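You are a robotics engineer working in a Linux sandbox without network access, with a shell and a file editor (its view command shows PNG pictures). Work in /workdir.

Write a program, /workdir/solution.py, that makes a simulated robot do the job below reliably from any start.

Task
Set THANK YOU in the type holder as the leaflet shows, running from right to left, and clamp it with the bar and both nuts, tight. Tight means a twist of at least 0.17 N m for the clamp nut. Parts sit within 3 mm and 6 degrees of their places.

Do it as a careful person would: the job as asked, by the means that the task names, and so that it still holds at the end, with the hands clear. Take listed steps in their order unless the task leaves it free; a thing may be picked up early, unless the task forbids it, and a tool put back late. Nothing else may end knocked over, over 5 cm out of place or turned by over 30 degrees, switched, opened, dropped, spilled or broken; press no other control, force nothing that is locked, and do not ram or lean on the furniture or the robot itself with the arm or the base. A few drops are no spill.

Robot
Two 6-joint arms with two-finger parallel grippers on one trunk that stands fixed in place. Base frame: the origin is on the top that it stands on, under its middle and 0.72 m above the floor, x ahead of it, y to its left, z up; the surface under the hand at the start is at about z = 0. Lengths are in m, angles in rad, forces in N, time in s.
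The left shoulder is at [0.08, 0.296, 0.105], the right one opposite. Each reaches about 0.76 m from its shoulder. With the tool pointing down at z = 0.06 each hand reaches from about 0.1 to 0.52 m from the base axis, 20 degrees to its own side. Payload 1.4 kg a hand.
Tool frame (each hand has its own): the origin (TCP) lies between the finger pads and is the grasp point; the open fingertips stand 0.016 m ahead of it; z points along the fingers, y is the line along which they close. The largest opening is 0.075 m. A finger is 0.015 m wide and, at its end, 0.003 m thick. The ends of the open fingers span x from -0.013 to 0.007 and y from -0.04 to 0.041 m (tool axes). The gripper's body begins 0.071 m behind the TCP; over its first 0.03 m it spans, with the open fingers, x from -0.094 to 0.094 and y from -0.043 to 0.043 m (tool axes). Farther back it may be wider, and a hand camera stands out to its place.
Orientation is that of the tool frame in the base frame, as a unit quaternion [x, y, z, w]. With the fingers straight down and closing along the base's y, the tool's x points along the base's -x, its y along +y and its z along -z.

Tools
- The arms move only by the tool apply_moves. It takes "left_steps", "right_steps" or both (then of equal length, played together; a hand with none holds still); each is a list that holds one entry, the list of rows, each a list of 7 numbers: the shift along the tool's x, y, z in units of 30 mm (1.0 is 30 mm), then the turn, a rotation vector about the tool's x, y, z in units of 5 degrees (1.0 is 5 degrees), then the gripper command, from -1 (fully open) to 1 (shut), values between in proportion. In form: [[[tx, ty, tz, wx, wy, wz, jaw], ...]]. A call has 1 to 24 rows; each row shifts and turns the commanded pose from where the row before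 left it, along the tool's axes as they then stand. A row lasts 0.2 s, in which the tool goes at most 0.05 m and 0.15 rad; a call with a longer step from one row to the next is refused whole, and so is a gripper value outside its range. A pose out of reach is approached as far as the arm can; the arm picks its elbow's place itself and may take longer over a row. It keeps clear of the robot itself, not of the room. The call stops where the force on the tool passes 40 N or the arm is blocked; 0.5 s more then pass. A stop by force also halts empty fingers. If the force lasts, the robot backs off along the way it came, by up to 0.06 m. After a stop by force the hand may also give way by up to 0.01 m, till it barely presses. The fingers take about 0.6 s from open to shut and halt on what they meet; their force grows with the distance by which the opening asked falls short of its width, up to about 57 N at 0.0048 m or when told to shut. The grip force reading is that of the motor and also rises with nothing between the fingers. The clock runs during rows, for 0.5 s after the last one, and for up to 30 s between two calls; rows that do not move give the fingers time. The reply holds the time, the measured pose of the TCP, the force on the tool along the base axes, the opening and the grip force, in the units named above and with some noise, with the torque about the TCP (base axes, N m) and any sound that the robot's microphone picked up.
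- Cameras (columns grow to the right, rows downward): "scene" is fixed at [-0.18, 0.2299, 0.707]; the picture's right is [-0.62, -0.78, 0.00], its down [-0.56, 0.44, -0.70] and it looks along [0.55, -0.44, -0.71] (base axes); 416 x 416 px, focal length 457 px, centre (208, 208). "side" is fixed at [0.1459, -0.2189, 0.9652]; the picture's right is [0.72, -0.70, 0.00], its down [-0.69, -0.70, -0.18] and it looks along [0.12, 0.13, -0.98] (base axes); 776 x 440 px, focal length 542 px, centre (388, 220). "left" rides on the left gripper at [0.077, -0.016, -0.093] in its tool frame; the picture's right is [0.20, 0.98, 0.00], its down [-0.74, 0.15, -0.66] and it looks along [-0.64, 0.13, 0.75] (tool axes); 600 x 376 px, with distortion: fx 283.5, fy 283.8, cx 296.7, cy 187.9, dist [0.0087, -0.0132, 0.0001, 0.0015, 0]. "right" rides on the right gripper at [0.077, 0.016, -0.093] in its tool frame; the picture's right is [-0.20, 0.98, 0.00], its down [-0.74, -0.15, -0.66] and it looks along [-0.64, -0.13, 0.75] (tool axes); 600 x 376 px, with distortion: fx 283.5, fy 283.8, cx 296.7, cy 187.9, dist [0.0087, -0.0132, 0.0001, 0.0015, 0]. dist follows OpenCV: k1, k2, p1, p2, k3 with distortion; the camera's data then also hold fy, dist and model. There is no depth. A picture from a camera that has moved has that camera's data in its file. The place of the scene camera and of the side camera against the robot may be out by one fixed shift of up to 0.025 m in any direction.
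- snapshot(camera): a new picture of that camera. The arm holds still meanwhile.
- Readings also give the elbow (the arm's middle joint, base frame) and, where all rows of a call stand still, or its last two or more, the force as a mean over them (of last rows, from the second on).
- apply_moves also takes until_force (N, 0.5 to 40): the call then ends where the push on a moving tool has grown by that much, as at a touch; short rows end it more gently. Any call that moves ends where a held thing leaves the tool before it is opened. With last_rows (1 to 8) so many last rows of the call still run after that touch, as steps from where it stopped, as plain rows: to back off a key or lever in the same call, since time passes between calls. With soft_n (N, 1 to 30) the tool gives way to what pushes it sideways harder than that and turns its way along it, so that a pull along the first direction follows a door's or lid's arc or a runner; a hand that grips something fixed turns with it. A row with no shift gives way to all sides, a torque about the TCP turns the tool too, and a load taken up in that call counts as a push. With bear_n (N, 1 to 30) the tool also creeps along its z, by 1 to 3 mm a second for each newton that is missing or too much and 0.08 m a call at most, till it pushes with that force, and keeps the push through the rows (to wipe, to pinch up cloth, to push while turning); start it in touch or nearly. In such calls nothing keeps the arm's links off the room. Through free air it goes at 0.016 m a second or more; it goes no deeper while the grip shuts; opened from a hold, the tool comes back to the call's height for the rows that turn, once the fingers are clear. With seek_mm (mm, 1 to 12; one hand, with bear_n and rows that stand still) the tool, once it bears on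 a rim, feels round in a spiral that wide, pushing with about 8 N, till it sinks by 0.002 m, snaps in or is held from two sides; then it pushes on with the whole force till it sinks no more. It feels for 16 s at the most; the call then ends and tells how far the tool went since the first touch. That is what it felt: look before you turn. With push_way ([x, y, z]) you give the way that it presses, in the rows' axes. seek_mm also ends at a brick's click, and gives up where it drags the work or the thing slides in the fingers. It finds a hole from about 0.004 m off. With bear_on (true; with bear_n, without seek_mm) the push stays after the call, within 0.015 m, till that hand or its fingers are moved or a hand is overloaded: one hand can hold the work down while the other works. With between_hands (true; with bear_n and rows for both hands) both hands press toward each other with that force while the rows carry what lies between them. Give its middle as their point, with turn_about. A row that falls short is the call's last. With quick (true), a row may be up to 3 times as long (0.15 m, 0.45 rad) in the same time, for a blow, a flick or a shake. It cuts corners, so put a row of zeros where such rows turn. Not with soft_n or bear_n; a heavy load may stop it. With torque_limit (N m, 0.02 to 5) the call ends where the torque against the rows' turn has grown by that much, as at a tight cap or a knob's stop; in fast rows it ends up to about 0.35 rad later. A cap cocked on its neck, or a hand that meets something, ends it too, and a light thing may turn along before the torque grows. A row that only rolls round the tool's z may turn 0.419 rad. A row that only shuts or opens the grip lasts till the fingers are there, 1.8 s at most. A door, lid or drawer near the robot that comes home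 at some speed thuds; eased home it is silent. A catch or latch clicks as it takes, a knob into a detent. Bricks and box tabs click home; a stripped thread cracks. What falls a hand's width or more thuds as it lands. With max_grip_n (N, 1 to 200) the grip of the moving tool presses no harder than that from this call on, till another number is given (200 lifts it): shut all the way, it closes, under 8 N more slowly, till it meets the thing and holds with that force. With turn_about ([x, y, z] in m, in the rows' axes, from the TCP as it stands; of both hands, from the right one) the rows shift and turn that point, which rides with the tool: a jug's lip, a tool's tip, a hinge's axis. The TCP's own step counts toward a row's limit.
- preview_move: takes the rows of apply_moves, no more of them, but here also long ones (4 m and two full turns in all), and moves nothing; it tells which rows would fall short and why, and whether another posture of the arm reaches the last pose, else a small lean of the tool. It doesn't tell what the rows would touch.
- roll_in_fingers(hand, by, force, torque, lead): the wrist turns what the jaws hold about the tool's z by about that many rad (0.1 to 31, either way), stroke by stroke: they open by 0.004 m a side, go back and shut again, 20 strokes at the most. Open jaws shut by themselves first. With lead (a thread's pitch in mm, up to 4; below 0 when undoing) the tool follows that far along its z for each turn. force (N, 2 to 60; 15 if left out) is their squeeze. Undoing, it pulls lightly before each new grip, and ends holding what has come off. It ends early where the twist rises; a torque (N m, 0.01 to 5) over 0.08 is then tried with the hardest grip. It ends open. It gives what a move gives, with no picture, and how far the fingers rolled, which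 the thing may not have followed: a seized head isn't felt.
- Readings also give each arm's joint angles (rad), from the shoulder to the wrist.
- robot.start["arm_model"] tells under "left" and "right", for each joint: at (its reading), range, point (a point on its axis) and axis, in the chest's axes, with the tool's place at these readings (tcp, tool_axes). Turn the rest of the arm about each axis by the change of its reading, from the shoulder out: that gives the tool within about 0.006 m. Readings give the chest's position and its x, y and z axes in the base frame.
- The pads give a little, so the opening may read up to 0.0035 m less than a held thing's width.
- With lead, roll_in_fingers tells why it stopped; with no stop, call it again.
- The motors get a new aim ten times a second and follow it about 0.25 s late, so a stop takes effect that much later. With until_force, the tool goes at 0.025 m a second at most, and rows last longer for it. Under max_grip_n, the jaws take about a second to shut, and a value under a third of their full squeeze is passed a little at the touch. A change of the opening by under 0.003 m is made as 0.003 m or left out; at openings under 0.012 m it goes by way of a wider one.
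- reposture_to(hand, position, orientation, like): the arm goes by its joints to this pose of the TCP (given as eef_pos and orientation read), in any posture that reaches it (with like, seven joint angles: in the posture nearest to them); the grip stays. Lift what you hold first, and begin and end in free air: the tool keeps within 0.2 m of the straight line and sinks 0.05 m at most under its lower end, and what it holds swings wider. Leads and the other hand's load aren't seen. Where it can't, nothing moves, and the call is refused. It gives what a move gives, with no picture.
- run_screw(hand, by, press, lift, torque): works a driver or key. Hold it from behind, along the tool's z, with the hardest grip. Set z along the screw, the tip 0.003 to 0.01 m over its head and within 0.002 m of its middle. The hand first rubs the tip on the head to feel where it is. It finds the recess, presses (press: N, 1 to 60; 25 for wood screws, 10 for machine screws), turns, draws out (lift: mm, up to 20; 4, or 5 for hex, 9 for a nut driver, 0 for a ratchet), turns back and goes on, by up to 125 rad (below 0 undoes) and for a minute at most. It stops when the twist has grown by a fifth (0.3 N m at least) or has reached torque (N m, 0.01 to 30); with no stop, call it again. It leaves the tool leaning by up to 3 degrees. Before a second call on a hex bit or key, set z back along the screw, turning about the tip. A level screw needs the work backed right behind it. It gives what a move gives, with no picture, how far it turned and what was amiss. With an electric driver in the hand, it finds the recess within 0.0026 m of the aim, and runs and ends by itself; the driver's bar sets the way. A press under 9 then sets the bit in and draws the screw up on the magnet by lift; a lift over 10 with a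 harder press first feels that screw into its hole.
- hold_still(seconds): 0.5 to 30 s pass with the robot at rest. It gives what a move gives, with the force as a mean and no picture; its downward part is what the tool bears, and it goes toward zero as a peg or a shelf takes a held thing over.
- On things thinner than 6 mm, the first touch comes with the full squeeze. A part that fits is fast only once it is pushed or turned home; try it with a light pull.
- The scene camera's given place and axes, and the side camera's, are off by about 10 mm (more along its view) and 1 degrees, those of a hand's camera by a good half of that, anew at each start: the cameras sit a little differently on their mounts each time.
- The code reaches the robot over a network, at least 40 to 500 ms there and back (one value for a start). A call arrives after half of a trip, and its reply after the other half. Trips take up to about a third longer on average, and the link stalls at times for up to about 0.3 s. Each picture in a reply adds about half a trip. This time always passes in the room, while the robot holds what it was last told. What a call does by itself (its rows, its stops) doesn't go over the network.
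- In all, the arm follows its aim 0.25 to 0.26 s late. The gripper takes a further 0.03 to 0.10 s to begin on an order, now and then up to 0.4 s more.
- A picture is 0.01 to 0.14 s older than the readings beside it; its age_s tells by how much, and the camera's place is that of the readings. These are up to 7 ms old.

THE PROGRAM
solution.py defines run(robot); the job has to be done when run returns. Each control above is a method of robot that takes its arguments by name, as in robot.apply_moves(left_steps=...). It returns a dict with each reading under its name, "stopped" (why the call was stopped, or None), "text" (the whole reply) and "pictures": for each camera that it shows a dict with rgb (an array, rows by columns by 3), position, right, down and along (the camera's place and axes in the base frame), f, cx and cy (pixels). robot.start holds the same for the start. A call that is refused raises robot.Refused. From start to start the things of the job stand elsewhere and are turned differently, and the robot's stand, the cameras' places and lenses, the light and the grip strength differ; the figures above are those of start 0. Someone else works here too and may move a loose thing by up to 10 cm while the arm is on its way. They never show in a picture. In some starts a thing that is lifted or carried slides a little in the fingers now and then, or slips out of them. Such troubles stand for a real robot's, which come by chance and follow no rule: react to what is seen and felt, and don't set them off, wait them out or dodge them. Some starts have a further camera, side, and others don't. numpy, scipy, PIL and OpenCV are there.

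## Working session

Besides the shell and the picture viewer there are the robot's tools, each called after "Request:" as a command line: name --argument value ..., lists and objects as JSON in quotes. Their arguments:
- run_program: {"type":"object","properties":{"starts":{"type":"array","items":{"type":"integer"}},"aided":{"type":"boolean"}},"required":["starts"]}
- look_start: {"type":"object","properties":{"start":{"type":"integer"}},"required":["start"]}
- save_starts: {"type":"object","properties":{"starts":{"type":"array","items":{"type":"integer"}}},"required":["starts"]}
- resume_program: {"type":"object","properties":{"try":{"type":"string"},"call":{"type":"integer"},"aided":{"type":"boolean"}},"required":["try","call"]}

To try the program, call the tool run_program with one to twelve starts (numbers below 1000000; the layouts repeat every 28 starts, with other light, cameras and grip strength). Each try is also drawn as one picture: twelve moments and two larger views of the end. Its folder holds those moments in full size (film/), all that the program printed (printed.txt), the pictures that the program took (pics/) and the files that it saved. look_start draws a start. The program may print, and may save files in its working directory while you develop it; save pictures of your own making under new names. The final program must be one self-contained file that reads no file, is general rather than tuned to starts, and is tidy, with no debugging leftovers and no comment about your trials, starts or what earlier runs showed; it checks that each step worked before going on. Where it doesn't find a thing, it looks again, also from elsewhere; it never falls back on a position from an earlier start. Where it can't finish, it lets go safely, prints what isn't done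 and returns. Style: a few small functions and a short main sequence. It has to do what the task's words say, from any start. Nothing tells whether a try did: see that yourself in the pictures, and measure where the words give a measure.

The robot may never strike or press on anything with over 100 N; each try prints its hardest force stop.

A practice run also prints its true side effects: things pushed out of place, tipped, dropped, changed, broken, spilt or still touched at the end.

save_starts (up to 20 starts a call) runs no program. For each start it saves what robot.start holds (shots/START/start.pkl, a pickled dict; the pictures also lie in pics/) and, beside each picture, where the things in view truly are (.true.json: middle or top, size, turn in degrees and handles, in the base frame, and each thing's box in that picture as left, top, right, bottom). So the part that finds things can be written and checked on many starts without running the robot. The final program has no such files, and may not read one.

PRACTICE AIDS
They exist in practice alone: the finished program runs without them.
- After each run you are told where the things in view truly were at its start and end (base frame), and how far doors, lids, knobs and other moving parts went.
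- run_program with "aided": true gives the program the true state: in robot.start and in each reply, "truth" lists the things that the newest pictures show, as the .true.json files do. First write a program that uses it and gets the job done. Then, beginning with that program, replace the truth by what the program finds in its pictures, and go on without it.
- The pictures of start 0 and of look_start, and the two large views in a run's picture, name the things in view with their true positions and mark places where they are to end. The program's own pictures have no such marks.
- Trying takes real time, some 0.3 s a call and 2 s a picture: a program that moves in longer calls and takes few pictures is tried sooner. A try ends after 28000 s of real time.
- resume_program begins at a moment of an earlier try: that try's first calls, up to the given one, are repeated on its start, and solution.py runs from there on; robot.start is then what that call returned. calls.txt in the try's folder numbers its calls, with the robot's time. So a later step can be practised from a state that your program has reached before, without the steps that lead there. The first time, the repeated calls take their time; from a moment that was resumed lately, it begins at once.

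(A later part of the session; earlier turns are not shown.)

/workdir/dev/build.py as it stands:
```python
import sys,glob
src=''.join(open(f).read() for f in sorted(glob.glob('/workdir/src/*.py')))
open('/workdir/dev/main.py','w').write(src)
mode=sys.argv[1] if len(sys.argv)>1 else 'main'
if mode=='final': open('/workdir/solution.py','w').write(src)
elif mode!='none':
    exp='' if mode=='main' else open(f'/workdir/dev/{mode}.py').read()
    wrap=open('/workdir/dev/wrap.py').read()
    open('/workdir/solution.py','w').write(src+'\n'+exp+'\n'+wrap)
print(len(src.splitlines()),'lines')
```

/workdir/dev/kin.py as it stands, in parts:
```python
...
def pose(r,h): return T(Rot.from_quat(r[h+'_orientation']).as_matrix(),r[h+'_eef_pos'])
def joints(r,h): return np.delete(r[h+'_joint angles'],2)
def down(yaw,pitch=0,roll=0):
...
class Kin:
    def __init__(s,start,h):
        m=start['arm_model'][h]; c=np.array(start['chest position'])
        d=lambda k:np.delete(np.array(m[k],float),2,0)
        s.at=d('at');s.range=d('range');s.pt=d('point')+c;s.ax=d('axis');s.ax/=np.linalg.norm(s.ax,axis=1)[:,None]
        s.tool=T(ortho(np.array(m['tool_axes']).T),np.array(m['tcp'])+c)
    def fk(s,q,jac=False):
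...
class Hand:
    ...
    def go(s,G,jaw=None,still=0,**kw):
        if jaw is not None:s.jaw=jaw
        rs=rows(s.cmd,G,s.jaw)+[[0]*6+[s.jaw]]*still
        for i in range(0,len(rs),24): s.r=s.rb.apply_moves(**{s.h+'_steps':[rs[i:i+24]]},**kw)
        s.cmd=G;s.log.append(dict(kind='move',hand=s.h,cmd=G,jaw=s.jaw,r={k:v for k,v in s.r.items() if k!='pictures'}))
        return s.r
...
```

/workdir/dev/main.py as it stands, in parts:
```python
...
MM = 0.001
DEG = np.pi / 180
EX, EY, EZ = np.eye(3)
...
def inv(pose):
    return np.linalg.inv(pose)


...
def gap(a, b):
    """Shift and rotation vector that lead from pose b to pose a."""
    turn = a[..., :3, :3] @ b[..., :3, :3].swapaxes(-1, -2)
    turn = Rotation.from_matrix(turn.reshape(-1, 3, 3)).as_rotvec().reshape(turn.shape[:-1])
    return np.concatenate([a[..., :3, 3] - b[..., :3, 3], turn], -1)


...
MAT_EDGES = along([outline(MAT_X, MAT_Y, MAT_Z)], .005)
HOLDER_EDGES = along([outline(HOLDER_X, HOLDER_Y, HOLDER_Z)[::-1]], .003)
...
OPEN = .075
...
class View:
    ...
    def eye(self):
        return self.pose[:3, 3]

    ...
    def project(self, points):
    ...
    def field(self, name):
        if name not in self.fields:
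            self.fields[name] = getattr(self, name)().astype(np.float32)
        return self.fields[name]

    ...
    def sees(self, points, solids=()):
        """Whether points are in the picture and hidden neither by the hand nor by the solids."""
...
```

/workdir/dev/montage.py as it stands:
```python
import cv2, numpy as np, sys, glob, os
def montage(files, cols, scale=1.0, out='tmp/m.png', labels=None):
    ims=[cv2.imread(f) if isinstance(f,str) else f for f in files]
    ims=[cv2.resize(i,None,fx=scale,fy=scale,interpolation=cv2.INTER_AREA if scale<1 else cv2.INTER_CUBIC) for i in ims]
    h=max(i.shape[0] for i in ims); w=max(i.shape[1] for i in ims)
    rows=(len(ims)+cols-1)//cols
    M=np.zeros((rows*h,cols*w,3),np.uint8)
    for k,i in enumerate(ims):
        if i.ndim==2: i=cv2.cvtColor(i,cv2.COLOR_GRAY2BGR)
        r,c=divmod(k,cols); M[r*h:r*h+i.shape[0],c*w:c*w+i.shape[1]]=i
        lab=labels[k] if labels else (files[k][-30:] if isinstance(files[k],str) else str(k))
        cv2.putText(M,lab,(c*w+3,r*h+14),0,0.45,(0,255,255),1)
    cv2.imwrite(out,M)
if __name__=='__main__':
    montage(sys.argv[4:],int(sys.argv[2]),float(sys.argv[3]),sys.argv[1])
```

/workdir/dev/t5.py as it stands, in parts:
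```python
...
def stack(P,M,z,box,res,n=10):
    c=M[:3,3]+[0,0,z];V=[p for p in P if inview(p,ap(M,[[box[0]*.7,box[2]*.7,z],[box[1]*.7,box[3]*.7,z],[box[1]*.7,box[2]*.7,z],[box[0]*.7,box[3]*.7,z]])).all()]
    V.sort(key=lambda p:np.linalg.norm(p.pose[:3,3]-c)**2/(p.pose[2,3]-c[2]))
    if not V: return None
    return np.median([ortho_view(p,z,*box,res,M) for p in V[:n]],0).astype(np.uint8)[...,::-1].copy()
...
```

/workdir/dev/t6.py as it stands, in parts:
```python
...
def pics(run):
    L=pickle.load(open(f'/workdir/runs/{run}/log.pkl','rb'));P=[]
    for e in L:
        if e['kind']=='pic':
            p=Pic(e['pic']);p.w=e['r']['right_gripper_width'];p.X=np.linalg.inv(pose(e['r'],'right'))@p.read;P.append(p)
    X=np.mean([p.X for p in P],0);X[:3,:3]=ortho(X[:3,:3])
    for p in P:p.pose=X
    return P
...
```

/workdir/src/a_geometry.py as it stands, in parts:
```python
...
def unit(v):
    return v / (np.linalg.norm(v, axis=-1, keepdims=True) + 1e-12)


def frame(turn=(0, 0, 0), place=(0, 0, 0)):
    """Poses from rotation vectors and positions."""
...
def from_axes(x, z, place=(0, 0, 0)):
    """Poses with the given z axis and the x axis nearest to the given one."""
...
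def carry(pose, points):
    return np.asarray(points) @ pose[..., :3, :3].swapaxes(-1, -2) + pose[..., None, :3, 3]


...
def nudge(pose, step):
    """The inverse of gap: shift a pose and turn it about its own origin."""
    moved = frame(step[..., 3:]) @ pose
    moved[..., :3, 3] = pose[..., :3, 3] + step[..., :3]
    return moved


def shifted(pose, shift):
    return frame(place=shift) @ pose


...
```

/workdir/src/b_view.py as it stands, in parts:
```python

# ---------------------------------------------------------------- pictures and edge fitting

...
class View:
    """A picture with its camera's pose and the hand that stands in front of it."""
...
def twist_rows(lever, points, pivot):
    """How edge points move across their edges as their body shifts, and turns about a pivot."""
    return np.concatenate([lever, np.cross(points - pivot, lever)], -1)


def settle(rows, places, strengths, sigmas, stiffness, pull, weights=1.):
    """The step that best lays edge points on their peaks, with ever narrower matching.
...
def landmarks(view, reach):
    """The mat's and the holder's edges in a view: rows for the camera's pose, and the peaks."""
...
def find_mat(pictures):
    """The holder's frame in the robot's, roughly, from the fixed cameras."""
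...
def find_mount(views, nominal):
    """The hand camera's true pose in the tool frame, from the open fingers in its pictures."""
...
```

View /workdir/tmp/m.png

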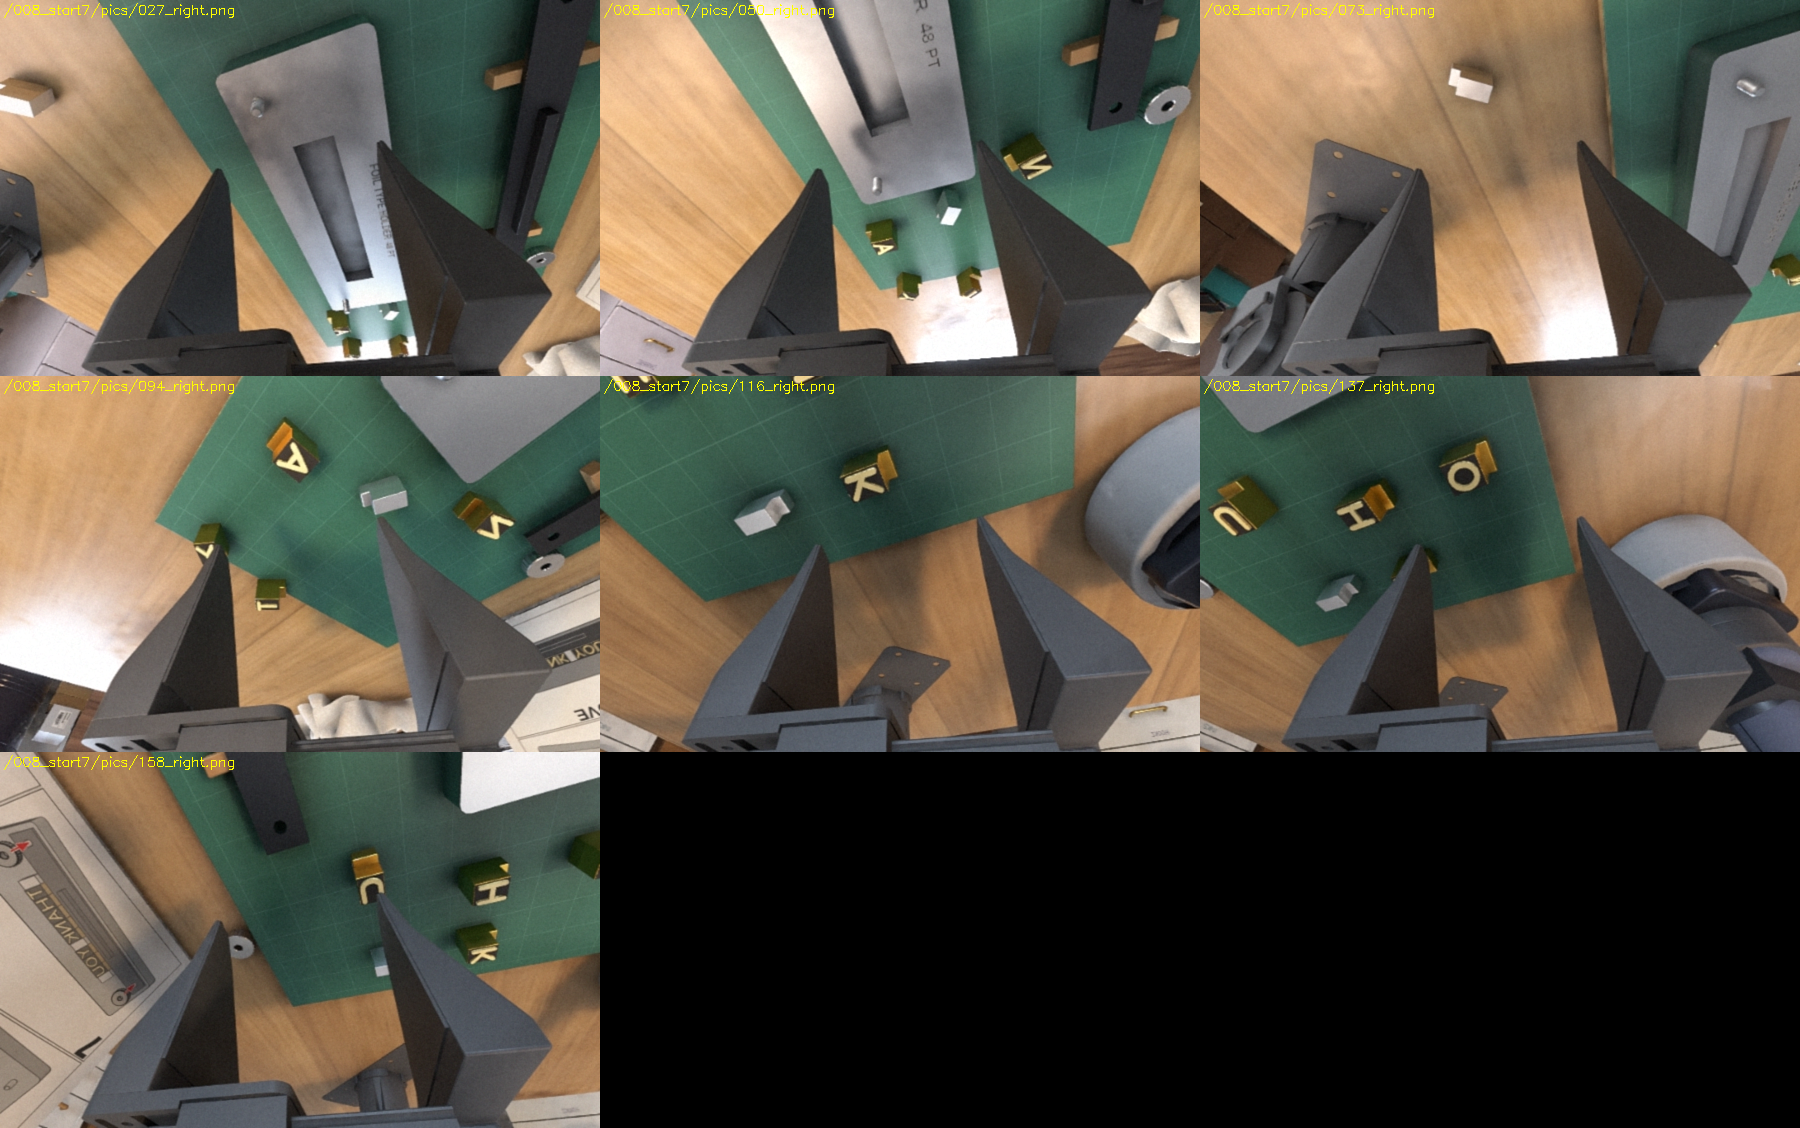

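```bash
cd /workdir; cat > src/c_arm.py <<'EOF'


# ---------------------------------------------------------------- the arm

BAND = DEG * np.array([.25, 1.1, 1.1, .6, .85, .75])
PLAY = DEG * np.array([.16, .05, .03, .09, .14, .06])
SPREAD = np.repeat([.04, .06, .06, .0008, .001, .003, .0012], [3, 3, 6, 6, 3, 3, 6])


class Chain:
    """The nominal kinematics of an arm in the robot's frame."""

    def __init__(self, start, side):
        model, chest = start['arm_model'][side], np.array(start['chest position'])
        self.rest, self.limits, points, axes = (np.delete(np.array(model[key], float), 2, 0)
                                                for key in ('at', 'range', 'point', 'axis'))
        self.points, self.axes = points + chest, unit(axes)
        self.home = from_axes(model['tool_axes'][0], model['tool_axes'][2], model['tcp'] + chest)

    def links(self, joints):
        turns = frame(self.axes * (joints - self.rest)[..., None]) @ frame(place=-self.points)
        turns[..., :3, 3] += self.points
        return np.stack(list(itertools.accumulate(np.moveaxis(turns, -3, 0), np.matmul)), -3)

    def forward(self, joints):
        return self.links(joints)[..., -1, :, :] @ self.home

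    def inverse(self, goals, seed=None):
        """Joint angles for tool poses, and how far they stay from their limits (negative: no solution)."""
        if seed is None:
            out = goals[..., :3, 3] - .19 * goals[..., :3, 2] - .044 * goals[..., :3, 0] - self.points[0]
            seed = np.array([0, .2, 1.5, 1.2, 1.57, 0]) + np.arctan2(out[..., 1:2], out[..., :1]) * np.eye(6)[0]
            near = inv(self.forward(seed)) @ goals
            seed[..., 5] = np.arctan2(near[..., 1, 0], near[..., 0, 0]) * np.sign(self.axes[5] @ self.home[:3, 2])
        joints = np.broadcast_to(seed, goals.shape[:-2] + (6,))
        for _ in range(14):
            links = self.links(joints)
            pose = links[..., -1, :, :] @ self.home
            miss = gap(goals, pose)
            if np.abs(miss).max() < 1e-6:
                break
            axes = (links[..., :3, :3] @ self.axes[..., None])[..., 0]
            slope = twist_rows(axes, carry(links, self.points[:, None])[..., 0, :], pose[..., None, :3, 3])[..., [3, 4, 5, 0, 1, 2]]
            step = np.linalg.solve(slope @ slope.swapaxes(-1, -2) + 1e-5 * np.eye(6), slope @ miss[..., None])[..., 0]
            joints = joints + step * .5 / np.maximum(.5, np.abs(step).max(-1, keepdims=True))
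        room = np.minimum(joints - self.limits[:, 0] - [0, 0, .25, 0, .3, 0], self.limits[:, 1] - joints).min(-1)
        return joints, np.where(np.abs(miss).max(-1) < 1e-4, room, -1)


class Arm:
    """An arm with its camera, calibrated in the holder's frame as it goes."""

    def __init__(self, robot, side, holder):
        self.robot, self.side, self.chain = robot, side, Chain(robot.start, side)
        self.base, self.state, self.doubt = inv(holder), np.zeros(30), np.diag(SPREAD ** 2)
        self.nominal = self.mount = inv(self.chain.home) @ View(robot.start['pictures'][side]).read
        self.reply, self.joints, self.lag = robot.start, self.chain.rest, np.zeros(6)
        self.command, self.opening, self.seen = self.chain.home, OPEN, self.chain.rest
        self.lead = np.zeros(6)

    def reading(self, name):
        return np.array(self.reply[f'{self.side}_{name}'])

    @property
    def width(self):
        return float(self.reading('gripper_width'))

    def ends(self, state):
        return nudge(self.base, state[..., :6]), frame(state[..., 21:24], state[..., 18:21])

    def bend(self, state, lag):
        """The links' angles less the motors'."""
        return state[..., 6:12] + state[..., 24:] - lag * (PLAY + state[..., 12:18])

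    def tool_at(self, joints, lag=0, state=None):
        state = self.state if state is None else state
        base, flange = self.ends(state)
        return base @ self.chain.forward(joints + self.bend(state, lag)) @ flange

    @property
    def tool(self):
        return self.tool_at(self.joints, self.lag)

    def solve(self, tools, seed=None):
        """Motor angles for true tool poses, and their room to the limits."""
        base, flange = self.ends(self.state)
        joints = self.chain.inverse(inv(base) @ tools @ inv(flange), seed)[0] - self.bend(self.state, 0)
        miss = np.abs(gap(self.tool_at(joints), tools)).max(-1)
        return joints, np.where(miss < 1e-4, self.chain.inverse(self.chain.forward(joints), joints)[1], -1)

    def track(self, joints):
        self.lag = np.clip(self.lag + (joints - self.joints) / PLAY, -1, 1)
        self.joints = joints

    def call(self, name, **arguments):
        self.reply = getattr(self.robot, name)(**arguments)
        self.track(np.delete(self.reading('joint angles'), 2))

    def play(self, commands, still=3, **options):
        """Send the arm through commanded poses."""
        steps = inv(np.array([self.command, *commands[:-1]])) @ commands
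        rows = np.vstack([gap(steps, np.eye(4)) / np.repeat([.03, 5 * DEG], 3), np.zeros((still, 6))])
        rows = np.c_[rows, np.full(len(rows), 1 - 2 * self.opening / OPEN)]
        for part in np.array_split(rows, -(-len(rows) // 24)):
            self.call('apply_moves', **{f'{self.side}_steps': [part.tolist()]}, **options)
        self.command = commands[-1]

    def swing(self, goal, **options):
        path = np.linspace(self.joints, goal, 40)
        poses = self.chain.forward(path)
        steps = gap(poses[1:], poses[:-1])
        count = int(39 * max(np.linalg.norm(steps[:, :3], axis=1).max() / .035, np.linalg.norm(steps[:, 3:], axis=1).max() / .11)) + 1
        self.play(self.chain.forward(np.linspace(self.joints, goal, count + 1)[1:] + BAND * np.sign(goal - self.joints)), **options)

    def snapshot(self):
        view = View(self.robot.snapshot(camera=self.side)['pictures'][self.side], self.width)
        self.track(self.chain.inverse(view.read @ inv(self.nominal), self.joints)[0])
        view.joints, view.lag, view.mount = self.joints, self.lag, self.mount
        return view

    def predict(self, view):
        """Set a view's pose from the calibration; gives that pose's slope by the calibration's terms."""
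        poses = self.tool_at(view.joints, view.lag, self.state + 1e-6 * np.eye(31, 30, -1)) @ self.mount
        view.pose, view.mount = poses[0], self.mount
        return gap(poses[1:], poses[0]).T / 1e-6

    def locate(self, view):
        """Fit a view to the mat and the holder, and learn from it. Gives the share of edges found."""
        keep = np.r_[np.ones(24), np.full(6, np.exp(-np.abs(view.joints - self.seen).max() / .3 - .1))]
        self.state, self.seen = self.state * keep, view.joints
        self.doubt = self.doubt * np.outer(keep, keep) + np.diag((1 - keep ** 2) * SPREAD ** 2)
        slope = self.predict(view)
        stiffness = inv(slope @ self.doubt @ slope.T + np.diag(np.repeat([.1 * MM, .0003], 3) ** 2))
        expected = view.pose
        for reach in (6, 2.5):
            step, information, support = settle(*landmarks(view, reach), np.geomspace(reach / 2, .6, 5), stiffness,
                                                stiffness @ gap(expected, view.pose), .1)
            view.pose = nudge(view.pose, step)
        gain = self.doubt @ slope.T @ stiffness
        self.state = self.state + gain @ gap(view.pose, expected)
        self.doubt = self.doubt - gain @ (inv(stiffness) - inv(information)) @ gain.T
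        return support.sum() / (len(support) + 10)

    def calibrate(self, views):
        """Find the camera's mount, the arm's base and the joints' offsets from a few views of the mat."""
        self.mount = find_mount(views, self.nominal)
        stiffness = np.diag(SPREAD ** -2)
        for reach in (90, 70, 50, 35, 25, 16, 11, 8, 5, 4):
            found = []
            for view in views:
                slope = self.predict(view)
                rows, places, strengths = landmarks(view, reach)
                found.append((rows @ slope, places, strengths))
            self.state += settle(*map(np.concatenate, zip(*found)), np.geomspace(reach / 2, reach / 4, 4), stiffness,
                                 -stiffness @ self.state, .1)[0]
        return [self.locate(view) for view in views]
EOF
cat > dev/exp1.py <<'EOF'
def down(yaw,lean=0):
    return frame(yaw*EZ)@np.diag([-1.,1,-1,1])@frame(lean*EY)
def run(robot):
    P=robot.start['pictures'];W=find_mat([P[k] for k in('scene','side') if k in P])
    L=Arm(robot,'left',W);A=Arm(robot,'right',W)
    q,room=L.chain.inverse(shifted(down(80*DEG),[.10,.5,.14]));print(q,room)
    L.swing(q)
    print(robot.preview_move(right_steps=[[[0.5,0,0,0,0,0,-1]]]))
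    views=[]
    for x,y,yaw in [(.17,-.07,90),(.10,-.02,30),(-.05,-.02,20),(-.12,-.07,90),(-.1,.06,170),(.0,.08,150),(.12,.04,120)]:
        G=shifted(down(yaw*DEG),[x,y,.12]);q,room=A.solve(G)
        print(x,y,yaw,q,room)
        if room<.05: continue
        A.swing(q);views.append(A.snapshot())
    t=_time.time();print(np.round(A.calibrate(views),2),_time.time()-t);print(A.state.reshape(5,6)*1000)
    for G in (shifted(down(0),[0.0,0,.08]),shifted(down(np.pi),[-0.03,0,.08])):
        q,room=A.solve(G);A.swing(q)
        F=A.chain.forward(q)
        A.call('reposture_to',hand='right',position=F[:3,3].tolist(),orientation=Rotation.from_matrix(F[:3,:3]).as_quat().tolist());A.command=F
        print(A.reply['text'][:600])
        print('stairs')
        for s in np.r_[0,0,.5,.8,1,1.2,1.3,1.4,1.5,1.6,1.7,1.8,1.9,2,2,1,0.5,0,-.2,-.4,-.5,-.6,-.7,-.8,-.9,-1,-2,-1,-.5,0,.2,.4,.5,.6,.7,.8,1,2]:
            c=q+s*DEG
            A.play(A.chain.forward(c[None]));v=A.snapshot();sup=A.locate(v)
            link=A.solve(v.tool,A.joints)[0]+A.state[24:]
            print(f'{s:5.1f}',(A.joints-q)/DEG,(link-A.joints)/DEG,round(sup,2))
    # touch the holder
    A.opening=0
    q,room=A.solve(shifted(down(0),[0.09,0.02,.06]));A.swing(q);A.locate(A.snapshot())
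    c=A.chain.inverse(A.command,A.joints)[0];q2,_=A.solve(shifted(down(0),[0.09,0.02,.03]))
    A.play(A.chain.forward(np.linspace(q,q2,11)[1:]+BAND*np.sign(q2-q)),until_force=5)
    print(A.reply['text'][:900]);print(A.tool[:3,3]*1000)
    print(robot.preview_move(right_steps=[[[0,0,0,0,0,0,1]]]))
    for k in range(3):
        A.play(A.command[None]);v=A.snapshot();A.locate(v);print(v.tool[:3,3]*1000,A.reading('ft_force'))
    q0=A.joints.copy()
    A.play(A.command[None]@frame(place=[0,0,-.03]));v=A.snapshot();A.locate(v);print(v.tool[:3,3]*1000,A.reading('ft_force'))
EOF
python3 dev/build.py exp1
```

```text
521 lines
```

Request:
run_program --starts '[7]' --aided true

```text
start 7: the program ran to its end; ended at 104 s after 93 calls; force stops 0; side effects: type board is still touched; picture: runs/009_start7/film.png
truly, at the start (base frame, m): type holder middle [0.311, -0.113, 0.025], turned -45.0 degrees; blank spacer middle [0.101, -0.121, 0.01], turned -80.0 degrees; letter t type middle [0.512, -0.29, 0.02], turned 174.0 degrees; letter h type middle [0.203, 0.019, 0.02], turned -45.0 degrees; letter a type middle [0.401, -0.263, 0.02], turned -45.0 degrees; letter n type middle [0.451, -0.151, 0.02], turned -25.0 degrees; letter k type middle [0.168, 0.055, 0.02], turned -45.0 degrees; blank spacer middle [0.21, 0.097, 0.018], turned -45.0 degrees; letter y type middle [0.461, -0.322, 0.02], turned 92.0 degrees; letter o type middle [0.161, -0.023, 0.02], turned -45.0 degrees; letter u type middle [0.265, 0.048, 0.02], turned 44.0 degrees; blank spacer middle [0.433, -0.214, 0.018], turned 15.0 degrees; clamp bar middle [0.396, -0.028, 0.024], turned -45.0 degrees; clamp nut middle [0.312, 0.148, 0.004], turned -36.0 degrees; clamp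 nut middle [0.503, -0.087, 0.012], turned -99.0 degrees; foil type project board middle [0.343, -0.081, 0.009], turned -45.0 degrees
truly, at the end (base frame, m): type holder middle [0.311, -0.113, 0.025], turned -45.0 degrees; blank spacer middle [0.101, -0.121, 0.01], turned -80.0 degrees; letter t type middle [0.513, -0.29, 0.02], turned 174.0 degrees; letter h type middle [0.204, 0.02, 0.02], turned -45.0 degrees; letter a type middle [0.402, -0.263, 0.02], turned -45.0 degrees; letter n type middle [0.451, -0.151, 0.02], turned -25.0 degrees; letter k type middle [0.168, 0.055, 0.02], turned -45.0 degrees; blank spacer middle [0.211, 0.098, 0.018], turned -45.0 degrees; letter y type middle [0.461, -0.322, 0.02], turned 92.0 degrees; letter o type middle [0.161, -0.022, 0.02], turned -45.0 degrees; letter u type middle [0.266, 0.049, 0.02], turned 44.0 degrees; blank spacer middle [0.433, -0.213, 0.018], turned 15.0 degrees; clamp bar middle [0.396, -0.028, 0.024], turned -45.0 degrees; clamp nut middle [0.312, 0.148, 0.004], turned -36.0 degrees; clamp nut middle [0.503, -0.086, 0.012], turned -99.0 degrees; foil type project board middle [0.343, -0.081, 0.009], turned -45.0 degrees

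    ~~~~~~~~~^^^^^^^^^^^^^^^^^^^^^^^^^^^^^^^^^^^^^^^^^^^^^^^^^^^^^^^^^^^^^^^^^^^^^
  File "solution.py", line 461, in call
    self.reply = getattr(self.robot, name)(**arguments)
                 ~~~~~~~~~~~~~~~~~~~~~~~~~^^^^^^^^^^^^^
  File "solution.py", line 572, in call
    try: r=getattr(s._r,name)(**kw)
           ~~~~~~~~~~~~~~~~~~^^^^^^
           ~~~~~~~~~~~~^^
Refused: row 1 steps farther than a row can; nothing moved
real 123 cpu 7 | Refused: row 1 steps farther than a row can; nothing moved
```

```bash
cd /workdir; cat runs/009_start7/out.txt | cut -c1-900; tail -5 runs/009_start7/calls.txt
```

```text
[0] [ 1.76 -1.48  1.7   2.92  1.57  3.16] -1.3845173181411996
[3] {'stopped': None, 'text': 'every row is in reach', 'every row is in reach': '', 'truth': [{'name': 'type holder', 'centre': [0.311, -0.113, 0.025], 'size': [0.244, 0.076, 0.034], 'yaw': -45.0, 'tilt': 0, 'foot_top_z': [0.008, 0.042]}, {'name': 'blank spacer', 'centre': [0.101, -0.121, 0.01], 'size': [0.01, 0.023, 0.02], 'yaw': -80.0, 'tilt': 0, 'foot_top_z': [0.0, 0.02]}, {'name': 'letter t type', 'centre': [0.512, -0.29, 0.02], 'size': [0.013, 0.023, 0.023], 'yaw': 174.0, 'tilt': 0, 'foot_top_z': [0.008, 0.031]}, {'name': 'letter h type', 'centre': [0.203, 0.019, 0.02], 'size': [0.015, 0.023, 0.023], 'yaw': -45.0, 'tilt': 0, 'foot_top_z': [0.008, 0.031]}, {'name': 'letter a type', 'centre': [0.401, -0.263, 0.02], 'size': [0.016, 0.023, 0.023], 'yaw': -45.0, 'tilt': 0, 'foot_top_z': [0.008, 0.031]}, {'name': 'letter n type', 'centre': [0.451, -0.151, 0.02], 'size': [0.015, 0.023, 0.0
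[3] 0.17 -0.07 90 [ 0.17  0.38  1.39  1.37  1.57 -0.63] 0.16616417972026198
[5] 0.1 -0.02 30 [0.28 0.4  1.36 1.38 1.57 0.53] 0.15583384521458354
[7] -0.05 -0.02 20 [0.68 0.19 1.64 1.31 1.57 1.1 ] 0.22167510894962272
[9] -0.12 -0.07 90 [1.04 0.13 1.7  1.3  1.57 0.24] 0.2312908628222392
[11] -0.1 0.06 170 [ 1.04  0.53  1.18  1.44  1.57 -1.16] 0.09857423975932833
[13] 0.0 0.08 150 [ 0.78  0.64  0.99  1.5   1.57 -1.07] 0.031047561721194716
[13] 0.12 0.04 120 [ 0.45  0.65  0.98  1.51  1.57 -0.87] 0.024970558447988234
[13] [0.21 0.2  0.16 0.13 0.18] 1.7068381309509277
[13] [[  2.81 -64.01  42.84 -58.36 -69.81 -33.05]
 [  2.2  -46.41  58.76 -27.83   4.35  20.96]
 [ -0.03   0.93  -0.29   0.41   0.43   0.36]
 [  0.14  -0.78  -0.    -3.96   1.97   0.35]
 [ -0.33  -0.06  -0.03   0.03   0.45  -0.12]]
[16] time_s: 32.4
left_eef_pos: [0.4377, 0.3534, 0.0633]
left_orientation: [-0.358, 0.934, -0.002, -0.009]
left_ft_force: [-8.1, -0.3, -2.0]
left_wrist_torque: [0.06, 0.04, -0.07]
left_gripper_width: 0.0751
left_grip_force: 0.0
left_joint angles: [-0.202, 0.611, 0.0, 1.274, 1.276, 1.562, 0.531]
left_elbow: [0.228, 0.3341, 0.3208]
right_eef_pos: [0.3528, -0.0378, 0.0456]
right_orientation: [0.338, 0.938, 0.039, -0.066]
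right_ft_force: [-0.4, -1.9, 8.6]
right_wrist_torque: [0.16, -0.21, 0.04]
right_gripper_width: 0.0748
right_grip_force: 0.2
right_joint angles: [0.56, 0.553, 0.0, 1.468, 1.14, 1.419, 
[16] stairs
[18]   0.0 [ 0.03 -1.72 -0.79  4.75 -3.89 -1.5 ] [ 0.12 -0.07  0.03 -0.02  0.13 -0.04] 0.16
[20]   0.0 [ 0.03 -1.72 -0.79  4.74 -3.89 -1.5 ] [ 0.1  -0.07  0.05 -0.01  0.13 -0.03] 0.16
[22]   0.5 [ 0.17 -1.78 -0.62  4.7  -3.89 -1.47] [-0.05  0.03  0.01  0.04  0.15 -0.08] 0.14
[24]   0.8 [ 0.27 -1.75 -0.68  4.75 -3.85 -1.17] [-0.15 -0.01  0.03 -0.02  0.09 -0.02] 0.14
[26]   1.0 [ 0.3  -1.71 -0.72  4.79 -3.76 -0.88] [-0.16 -0.09  0.03 -0.07 -0.01 -0.02] 0.16
[28]   1.2 [ 0.33 -1.71 -0.71  4.81 -3.76 -0.81] [-0.18 -0.09  0.03 -0.09 -0.    0.03] 0.15
[30]   1.3 [ 0.33 -1.69 -0.72  4.83 -3.74 -0.74] [-0.17 -0.09  0.03 -0.12 -0.03 -0.06] 0.16
[32]   1.4 [ 0.38 -1.73 -0.67  4.81 -3.68 -0.64] [-0.12 -0.04  0.01 -0.1  -0.09 -0.11] 0.17
[34]   1.5 [ 0.53 -1.76 -0.73  4.86 -3.38 -0.31] [-0.15 -0.    0.01 -0.11 -0.12 -0.03] 0.17
[36]   1.6 [ 0.54 -1.75 -0.71  4.85 -3.38 -0.29] [-0.17 -0.01 -0.   -0.11 -0.12 -0.06] 0.18
[38]   1.7 [ 0.56 -1.74 -0.73  4.88 -3.37 -0.26] [-0.07 -0.02  0.01 -0.11 -0.13 -0.11] 0.16
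[40]   1.8 [ 0.64 -1.79 -0.68  4.88 -3.28 -0.09] [-0.16  0.05 -0.01 -0.12 -0.14 -0.11] 0.16
[42]   1.9 [ 0.71 -1.83 -0.65  4.85 -3.08  0.01] [-0.17  0.02 -0.02 -0.09 -0.14 -0.01] 0.15
[44]   2.0 [ 1.   -1.94 -0.61  4.86 -2.52  0.47] [-0.12  0.01 -0.05 -0.1  -0.12 -0.09] 0.16
[46]   2.0 [ 1.   -1.93 -0.62  4.87 -2.52  0.52] [-0.12 -0.01 -0.04 -0.11 -0.12 -0.07] 0.16
[48]   1.0 [ 0.84 -1.91 -0.73  4.87 -2.59  0.48] [ 0.05 -0.05  0.01 -0.11 -0.05 -0.02] 0.16
[50]   0.5 [ 0.56 -1.99 -0.68  4.77 -2.58  0.24] [ 0.16  0.05  0.01 -0.05 -0.05  0.05] 0.16
[52]   0.0 [ 0.49 -2.01 -0.54  3.26 -2.11 -0.33] [ 0.17 -0.06 -0.04  0.11 -0.15  0.06] 0.14
[54]  -0.2 [ 0.09 -1.59 -0.35  0.53 -0.49 -0.42] [ 0.18 -0.09  0.   -0.05 -0.13  0.05] 0.14
[56]  -0.4 [-0.01 -1.59 -0.42  0.61 -0.5  -0.41] [ 0.19 -0.05  0.02 -0.13 -0.13  0.04] 0.15
[58]  -0.5 [-0.22 -1.62 -0.3   0.47 -0.53 -0.42] [ 0.19 -0.03 -0.03  0.01 -0.1   0.06] 0.13
[60]  -0.6 [-0.22 -1.61 -0.3   0.48 -0.53 -0.42] [ 0.2  -0.04 -0.04  0.01 -0.11  0.07] 0.15
[62]  -0.7 [-0.36 -1.57 -0.37  0.44 -0.57 -0.45] [ 0.18 -0.09  0.01 -0.03 -0.07  0.08] 0.14
[64]  -0.8 [-0.69 -1.61 -0.35  0.15 -0.58 -0.45] [ 0.18 -0.05  0.01 -0.09 -0.05  0.09] 0.15
[66]  -0.9 [-0.69 -1.6  -0.37  0.17 -0.57 -0.46] [ 0.17 -0.04 -0.   -0.12 -0.05  0.09] 0.15
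[68]  -1.0 [-0.68 -1.61 -0.42  0.16 -0.54 -0.41] [ 0.17 -0.05  0.01 -0.11 -0.09  0.03] 0.14
[70]  -2.0 [-1.59 -1.64 -1.73 -0.94 -1.19 -1.29] [0.18 0.01 0.02 0.06 0.15 0.09] 0.13
[72]  -1.0 [-1.23 -1.55 -1.77 -0.9  -1.11 -1.21] [-0.18 -0.06  0.04  0.    0.06 -0.03] 0.13
[74]  -0.5 [-0.91 -1.62 -1.1  -0.91 -1.09 -1.2 ] [-0.1  -0.01  0.03  0.01  0.04 -0.05] 0.13
[76]   0.0 [-0.38 -1.55 -0.43 -0.87 -0.81 -0.56] [-0.17 -0.1  -0.08 -0.07 -0.13 -0.07] 0.13
[78]   0.2 [-0.09 -1.05 -0.39 -0.29 -0.43 -0.26] [-0.12 -0.08 -0.06 -0.16 -0.15 -0.08] 0.15
[80]   0.4 [-0.04 -0.78 -0.17 -0.05 -0.4  -0.27] [-0.17 -0.05  0.01 -0.17 -0.13 -0.06] 0.14
[82]   0.5 [-0.03 -0.79 -0.13 -0.09 -0.4  -0.29] [-0.12 -0.03  0.01 -0.11 -0.12 -0.04] 0.14
[84]   0.6 [ 0.26 -0.83  0.08 -0.13 -0.04  0.23] [-0.17  0.02 -0.07 -0.07 -0.09 -0.05] 0.14
[86]   0.7 [ 0.25 -0.65  0.01  0.07 -0.03  0.19] [-0.16 -0.07  0.   -0.18 -0.1   0.01] 0.13
[88]   0.8 [ 0.27 -0.67  0.03  0.03 -0.03  0.2 ] [-0.12 -0.05  0.02 -0.12 -0.08 -0.01] 0.14
[90]   1.0 [ 0.49 -0.41  0.38  0.01  0.08  0.43] [-0.12 -0.06  0.06 -0.08 -0.07 -0.01] 0.16
[92]   2.0 [ 0.91 -0.43  0.42  0.3   1.08  1.38] [-0.13 -0.05 -0.01 -0.18 -0.1  -0.11] 0.16
Traceback (most recent call last):
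  File "solution.py", line 588, in run
    try: _run(lg)
         ~~~~^^^^
  File "solution.py", line 539, in run
    q,room=A.solve(G);A.swing(q)
                      ~~~~~~~^^^
  File "solution.py", line 478, in swing
    self.play(self.chain.forward(np.linspace(self.joints, goal, count + 1)[1:] + BAND * np.sign(goal - self.joints)), **options)
    ~~~~~~~~~^^^^^^^^^^^^^^^^^^^^^^^^^^^^^^^^^^^^^^^^^^^^^^^^^^^^^^^^^^^^^^^^^^^^^^^^^^^^^^^^^^^^^^^^^^^^^^^^^^^^^^^^^^^^^^^^^^^
  File "solution.py", line 470, in play
    self.call('apply_moves', **{f'{self.side}_steps': [part.tolist()]}, **options)
    ~~~~~~~~~^^^^^^^^^^^^^^^^^^^^^^^^^^^^^^^^^^^^^^^^^^^^^^^^^^^^^^^^^^^^^^^^^^^^^
  File "solution.py", line 461, in call
    self.reply = getattr(self.robot, name)(**arguments)
                 ~~~~~~~~~~~~~~~~~~~~~~~~~^^^^^^^^^^^^^
  File "solution.py", line 572, in call
    try: r=getattr(s._r,name)(**kw)
           ~~~~~~~~~~~~~~~~~~^^^^^^
Refused: row 1 steps farther than a row can; nothing moved
88 99.8 s snapshot
89 101.4 s apply_moves
90 101.6 s snapshot
91 103.3 s apply_moves
92 103.5 s snapshot
```

View /workdir/runs/009_start7/film.png

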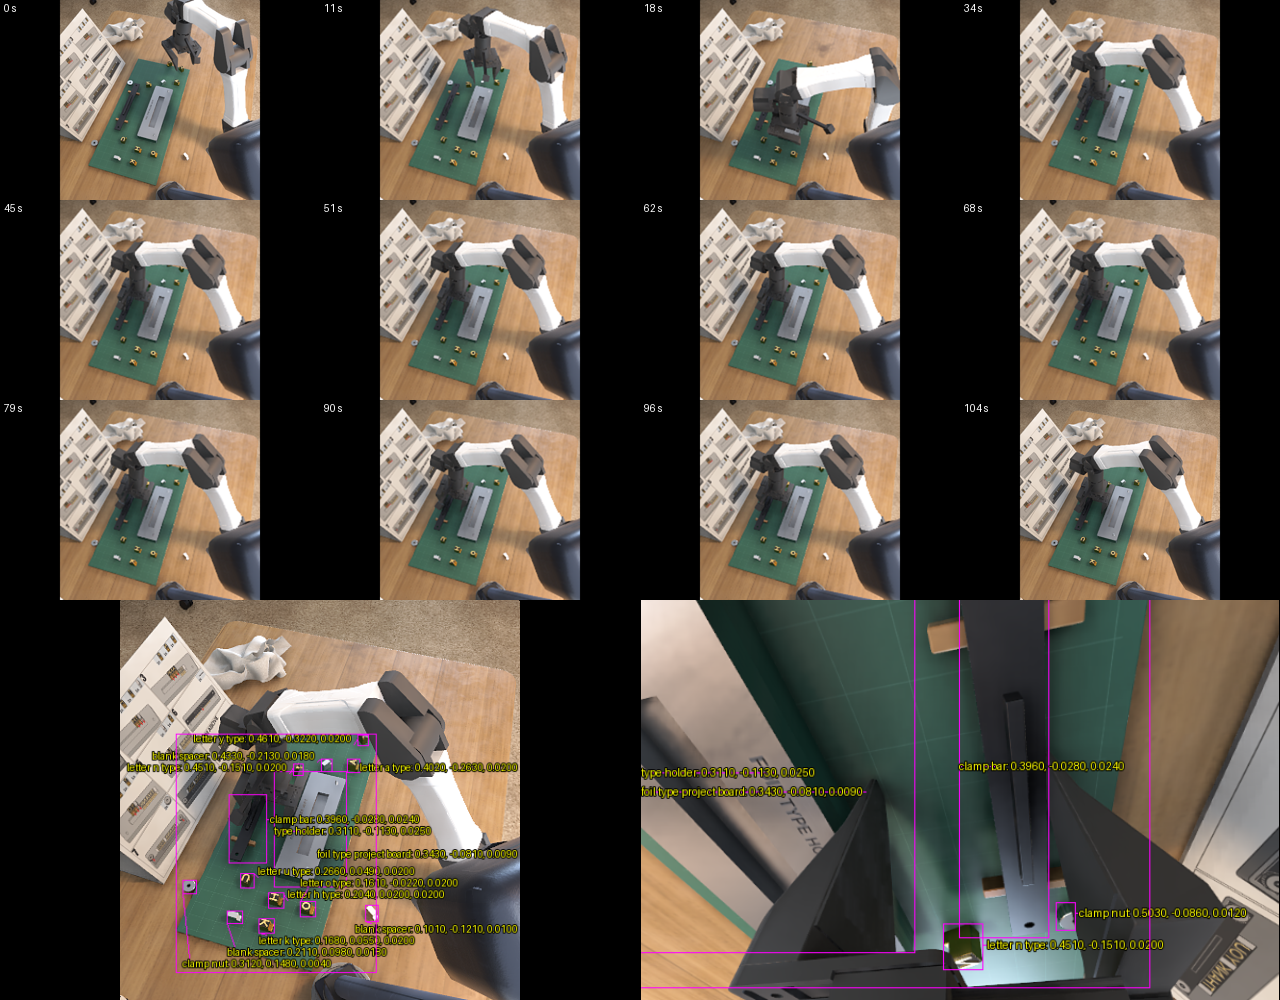

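```bash
cd /workdir; cat > dev/replay.py <<'EOF'
import pickle,cv2,numpy as np,sys,glob,os
sys.path.insert(0,'/workdir/dev')
def load(run):
    d=run if os.path.isdir(run) else glob.glob(f'/workdir/runs/{run}*')[0]
    L=[]
    with open(d+'/log.pkl','rb') as f:
        while True:
            try:L.append(pickle.load(f))
            except EOFError:break
    return d,L
class Refused(Exception):pass
class End(BaseException):pass
class Replay:
    Refused=Refused
    def __init__(s,run):
        s.d,s.L=load(run);s.start=s.L[0][2];s.n=0
    def reply(s,n):
        name,kw,r=s.L[n]
        if isinstance(r,dict) and r.get('pictures') and n:
            r=dict(r);r['pictures']={c:dict(p,rgb=cv2.imread(f'{s.d}/pics/{n:03d}_{c}.png')[...,::-1].copy()) for c,p in r['pictures'].items()}
        return r
    def __getattr__(s,name):
        def call(**kw):
            s.n+=1
            if s.n>=len(s.L):raise End()
            if s.L[s.n][0]!=name: print('DIVERGED at',s.n,name,s.L[s.n][0]);raise End()
            r=s.reply(s.n)
            if isinstance(r,str):raise Refused(r)
            return r
        return call
def draw(view,models,scale=1,im=None,col=(0,0,255),solids=()):
    if im is None: im=cv2.resize(view.rgb[...,::-1].copy(),None,fx=scale,fy=scale,interpolation=cv2.INTER_CUBIC)
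    for P in models:
        if P.ndim==3:P=P[:,0]
        P=P[view.sees(P,solids)]
        for u in (view.project(P)+.5)*scale-.5: cv2.circle(im,tuple((u*16).astype(int)),10,col,-1,cv2.LINE_AA,4)
    return im
np.set_printoptions(suppress=True,linewidth=200,precision=2)
EOF
cat > dev/u1.py <<'EOF'
from replay import *
from main import *
from montage import montage
R=Replay('009_start7')
P=R.start['pictures'];W=find_mat([P[k] for k in('scene','side') if k in P]);print(W)
A=Arm(R,'right',W);L=Arm(R,'left',W)
print(A.chain.axes,L.chain.axes,A.chain.home,A.chain.rest,L.chain.rest,L.chain.limits)
views=[]
for n in (5,7,9,11,13):
    R.n=n-2;A.call('apply_moves');views.append(A.snapshot())
ims=[]
for v in views:
    A.predict(v);ims.append(draw(v,[MAT_EDGES,HOLDER_EDGES]))
print(A.calibrate(views),gap(A.mount,A.nominal)*1000)
for v,i in zip(views,ims):
    draw(v,[MAT_EDGES,HOLDER_EDGES],im=i,col=(255,255,0))
ims.append(np.clip(128+views[0].field('borders')[...,0]*60,0,255).astype(np.uint8))
montage(ims,3)
EOF
python3 dev/u1.py
```

```text
[[ 0.72  0.69  0.    0.32]
 [-0.69  0.72  0.   -0.1 ]
 [ 0.    0.    1.    0.  ]
 [ 0.    0.    0.    1.  ]]
[[ 0.    0.    1.  ]
 [-0.01  1.    0.  ]
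 [-0.01  1.    0.  ]
 [-0.01  1.    0.  ]
 [-1.   -0.01  0.02]
 [-0.02  0.01 -1.  ]] [[ 0.    0.   -1.  ]
 [ 0.01  1.    0.  ]
 [ 0.01  1.    0.  ]
 [ 0.01  1.    0.  ]
 [ 1.   -0.01 -0.01]
 [ 0.01  0.01  1.  ]] [[-1.    0.01 -0.02  0.4 ]
 [ 0.01  1.    0.01 -0.29]
 [ 0.02  0.01 -1.    0.12]
 [ 0.    0.    0.    1.  ]] [0.01 0.45 1.29 1.42 1.56 0.02] [0.01 0.07 1.7  1.37 1.56 0.02] [[-2.58  3.02]
 [-1.54  2.06]
 [ 0.03  3.05]
 [-1.54  1.54]
 [ 0.03  3.11]
 [-2.06  2.06]][ WARN:0@0.421] global loadsave.cpp:275 findDecoder imread_('/workdir/runs/009_start7/pics/005_right.png'): can't open/read file: check file path/integrity
Traceback (most recent call last):
  File "/workdir/dev/u1.py", line 10, in <module>
    R.n=n-2;A.call('apply_moves');views.append(A.snapshot())
                                               ~~~~~~~~~~^^
  File "/workdir/dev/main.py", line 481, in snapshot
    view = View(self.robot.snapshot(camera=self.side)['pictures'][self.side], self.width)
                ~~~~~~~~~~~~~~~~~~~^^^^^^^^^^^^^^^^^^
  File "/workdir/dev/replay.py", line 27, in call
    r=s.reply(s.n)
  File "/workdir/dev/replay.py", line 20, in reply
    r=dict(r);r['pictures']={c:dict(p,rgb=cv2.imread(f'{s.d}/pics/{n:03d}_{c}.png')[...,::-1].copy()) for c,p in r['pictures'].items()}
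                                          ~~~~~~~~~~~~~~~~~~~~~~~~~~~~~~~~~~~~~~~~~^^^^^^^^^^
TypeError: 'NoneType' object is not subscriptable
```

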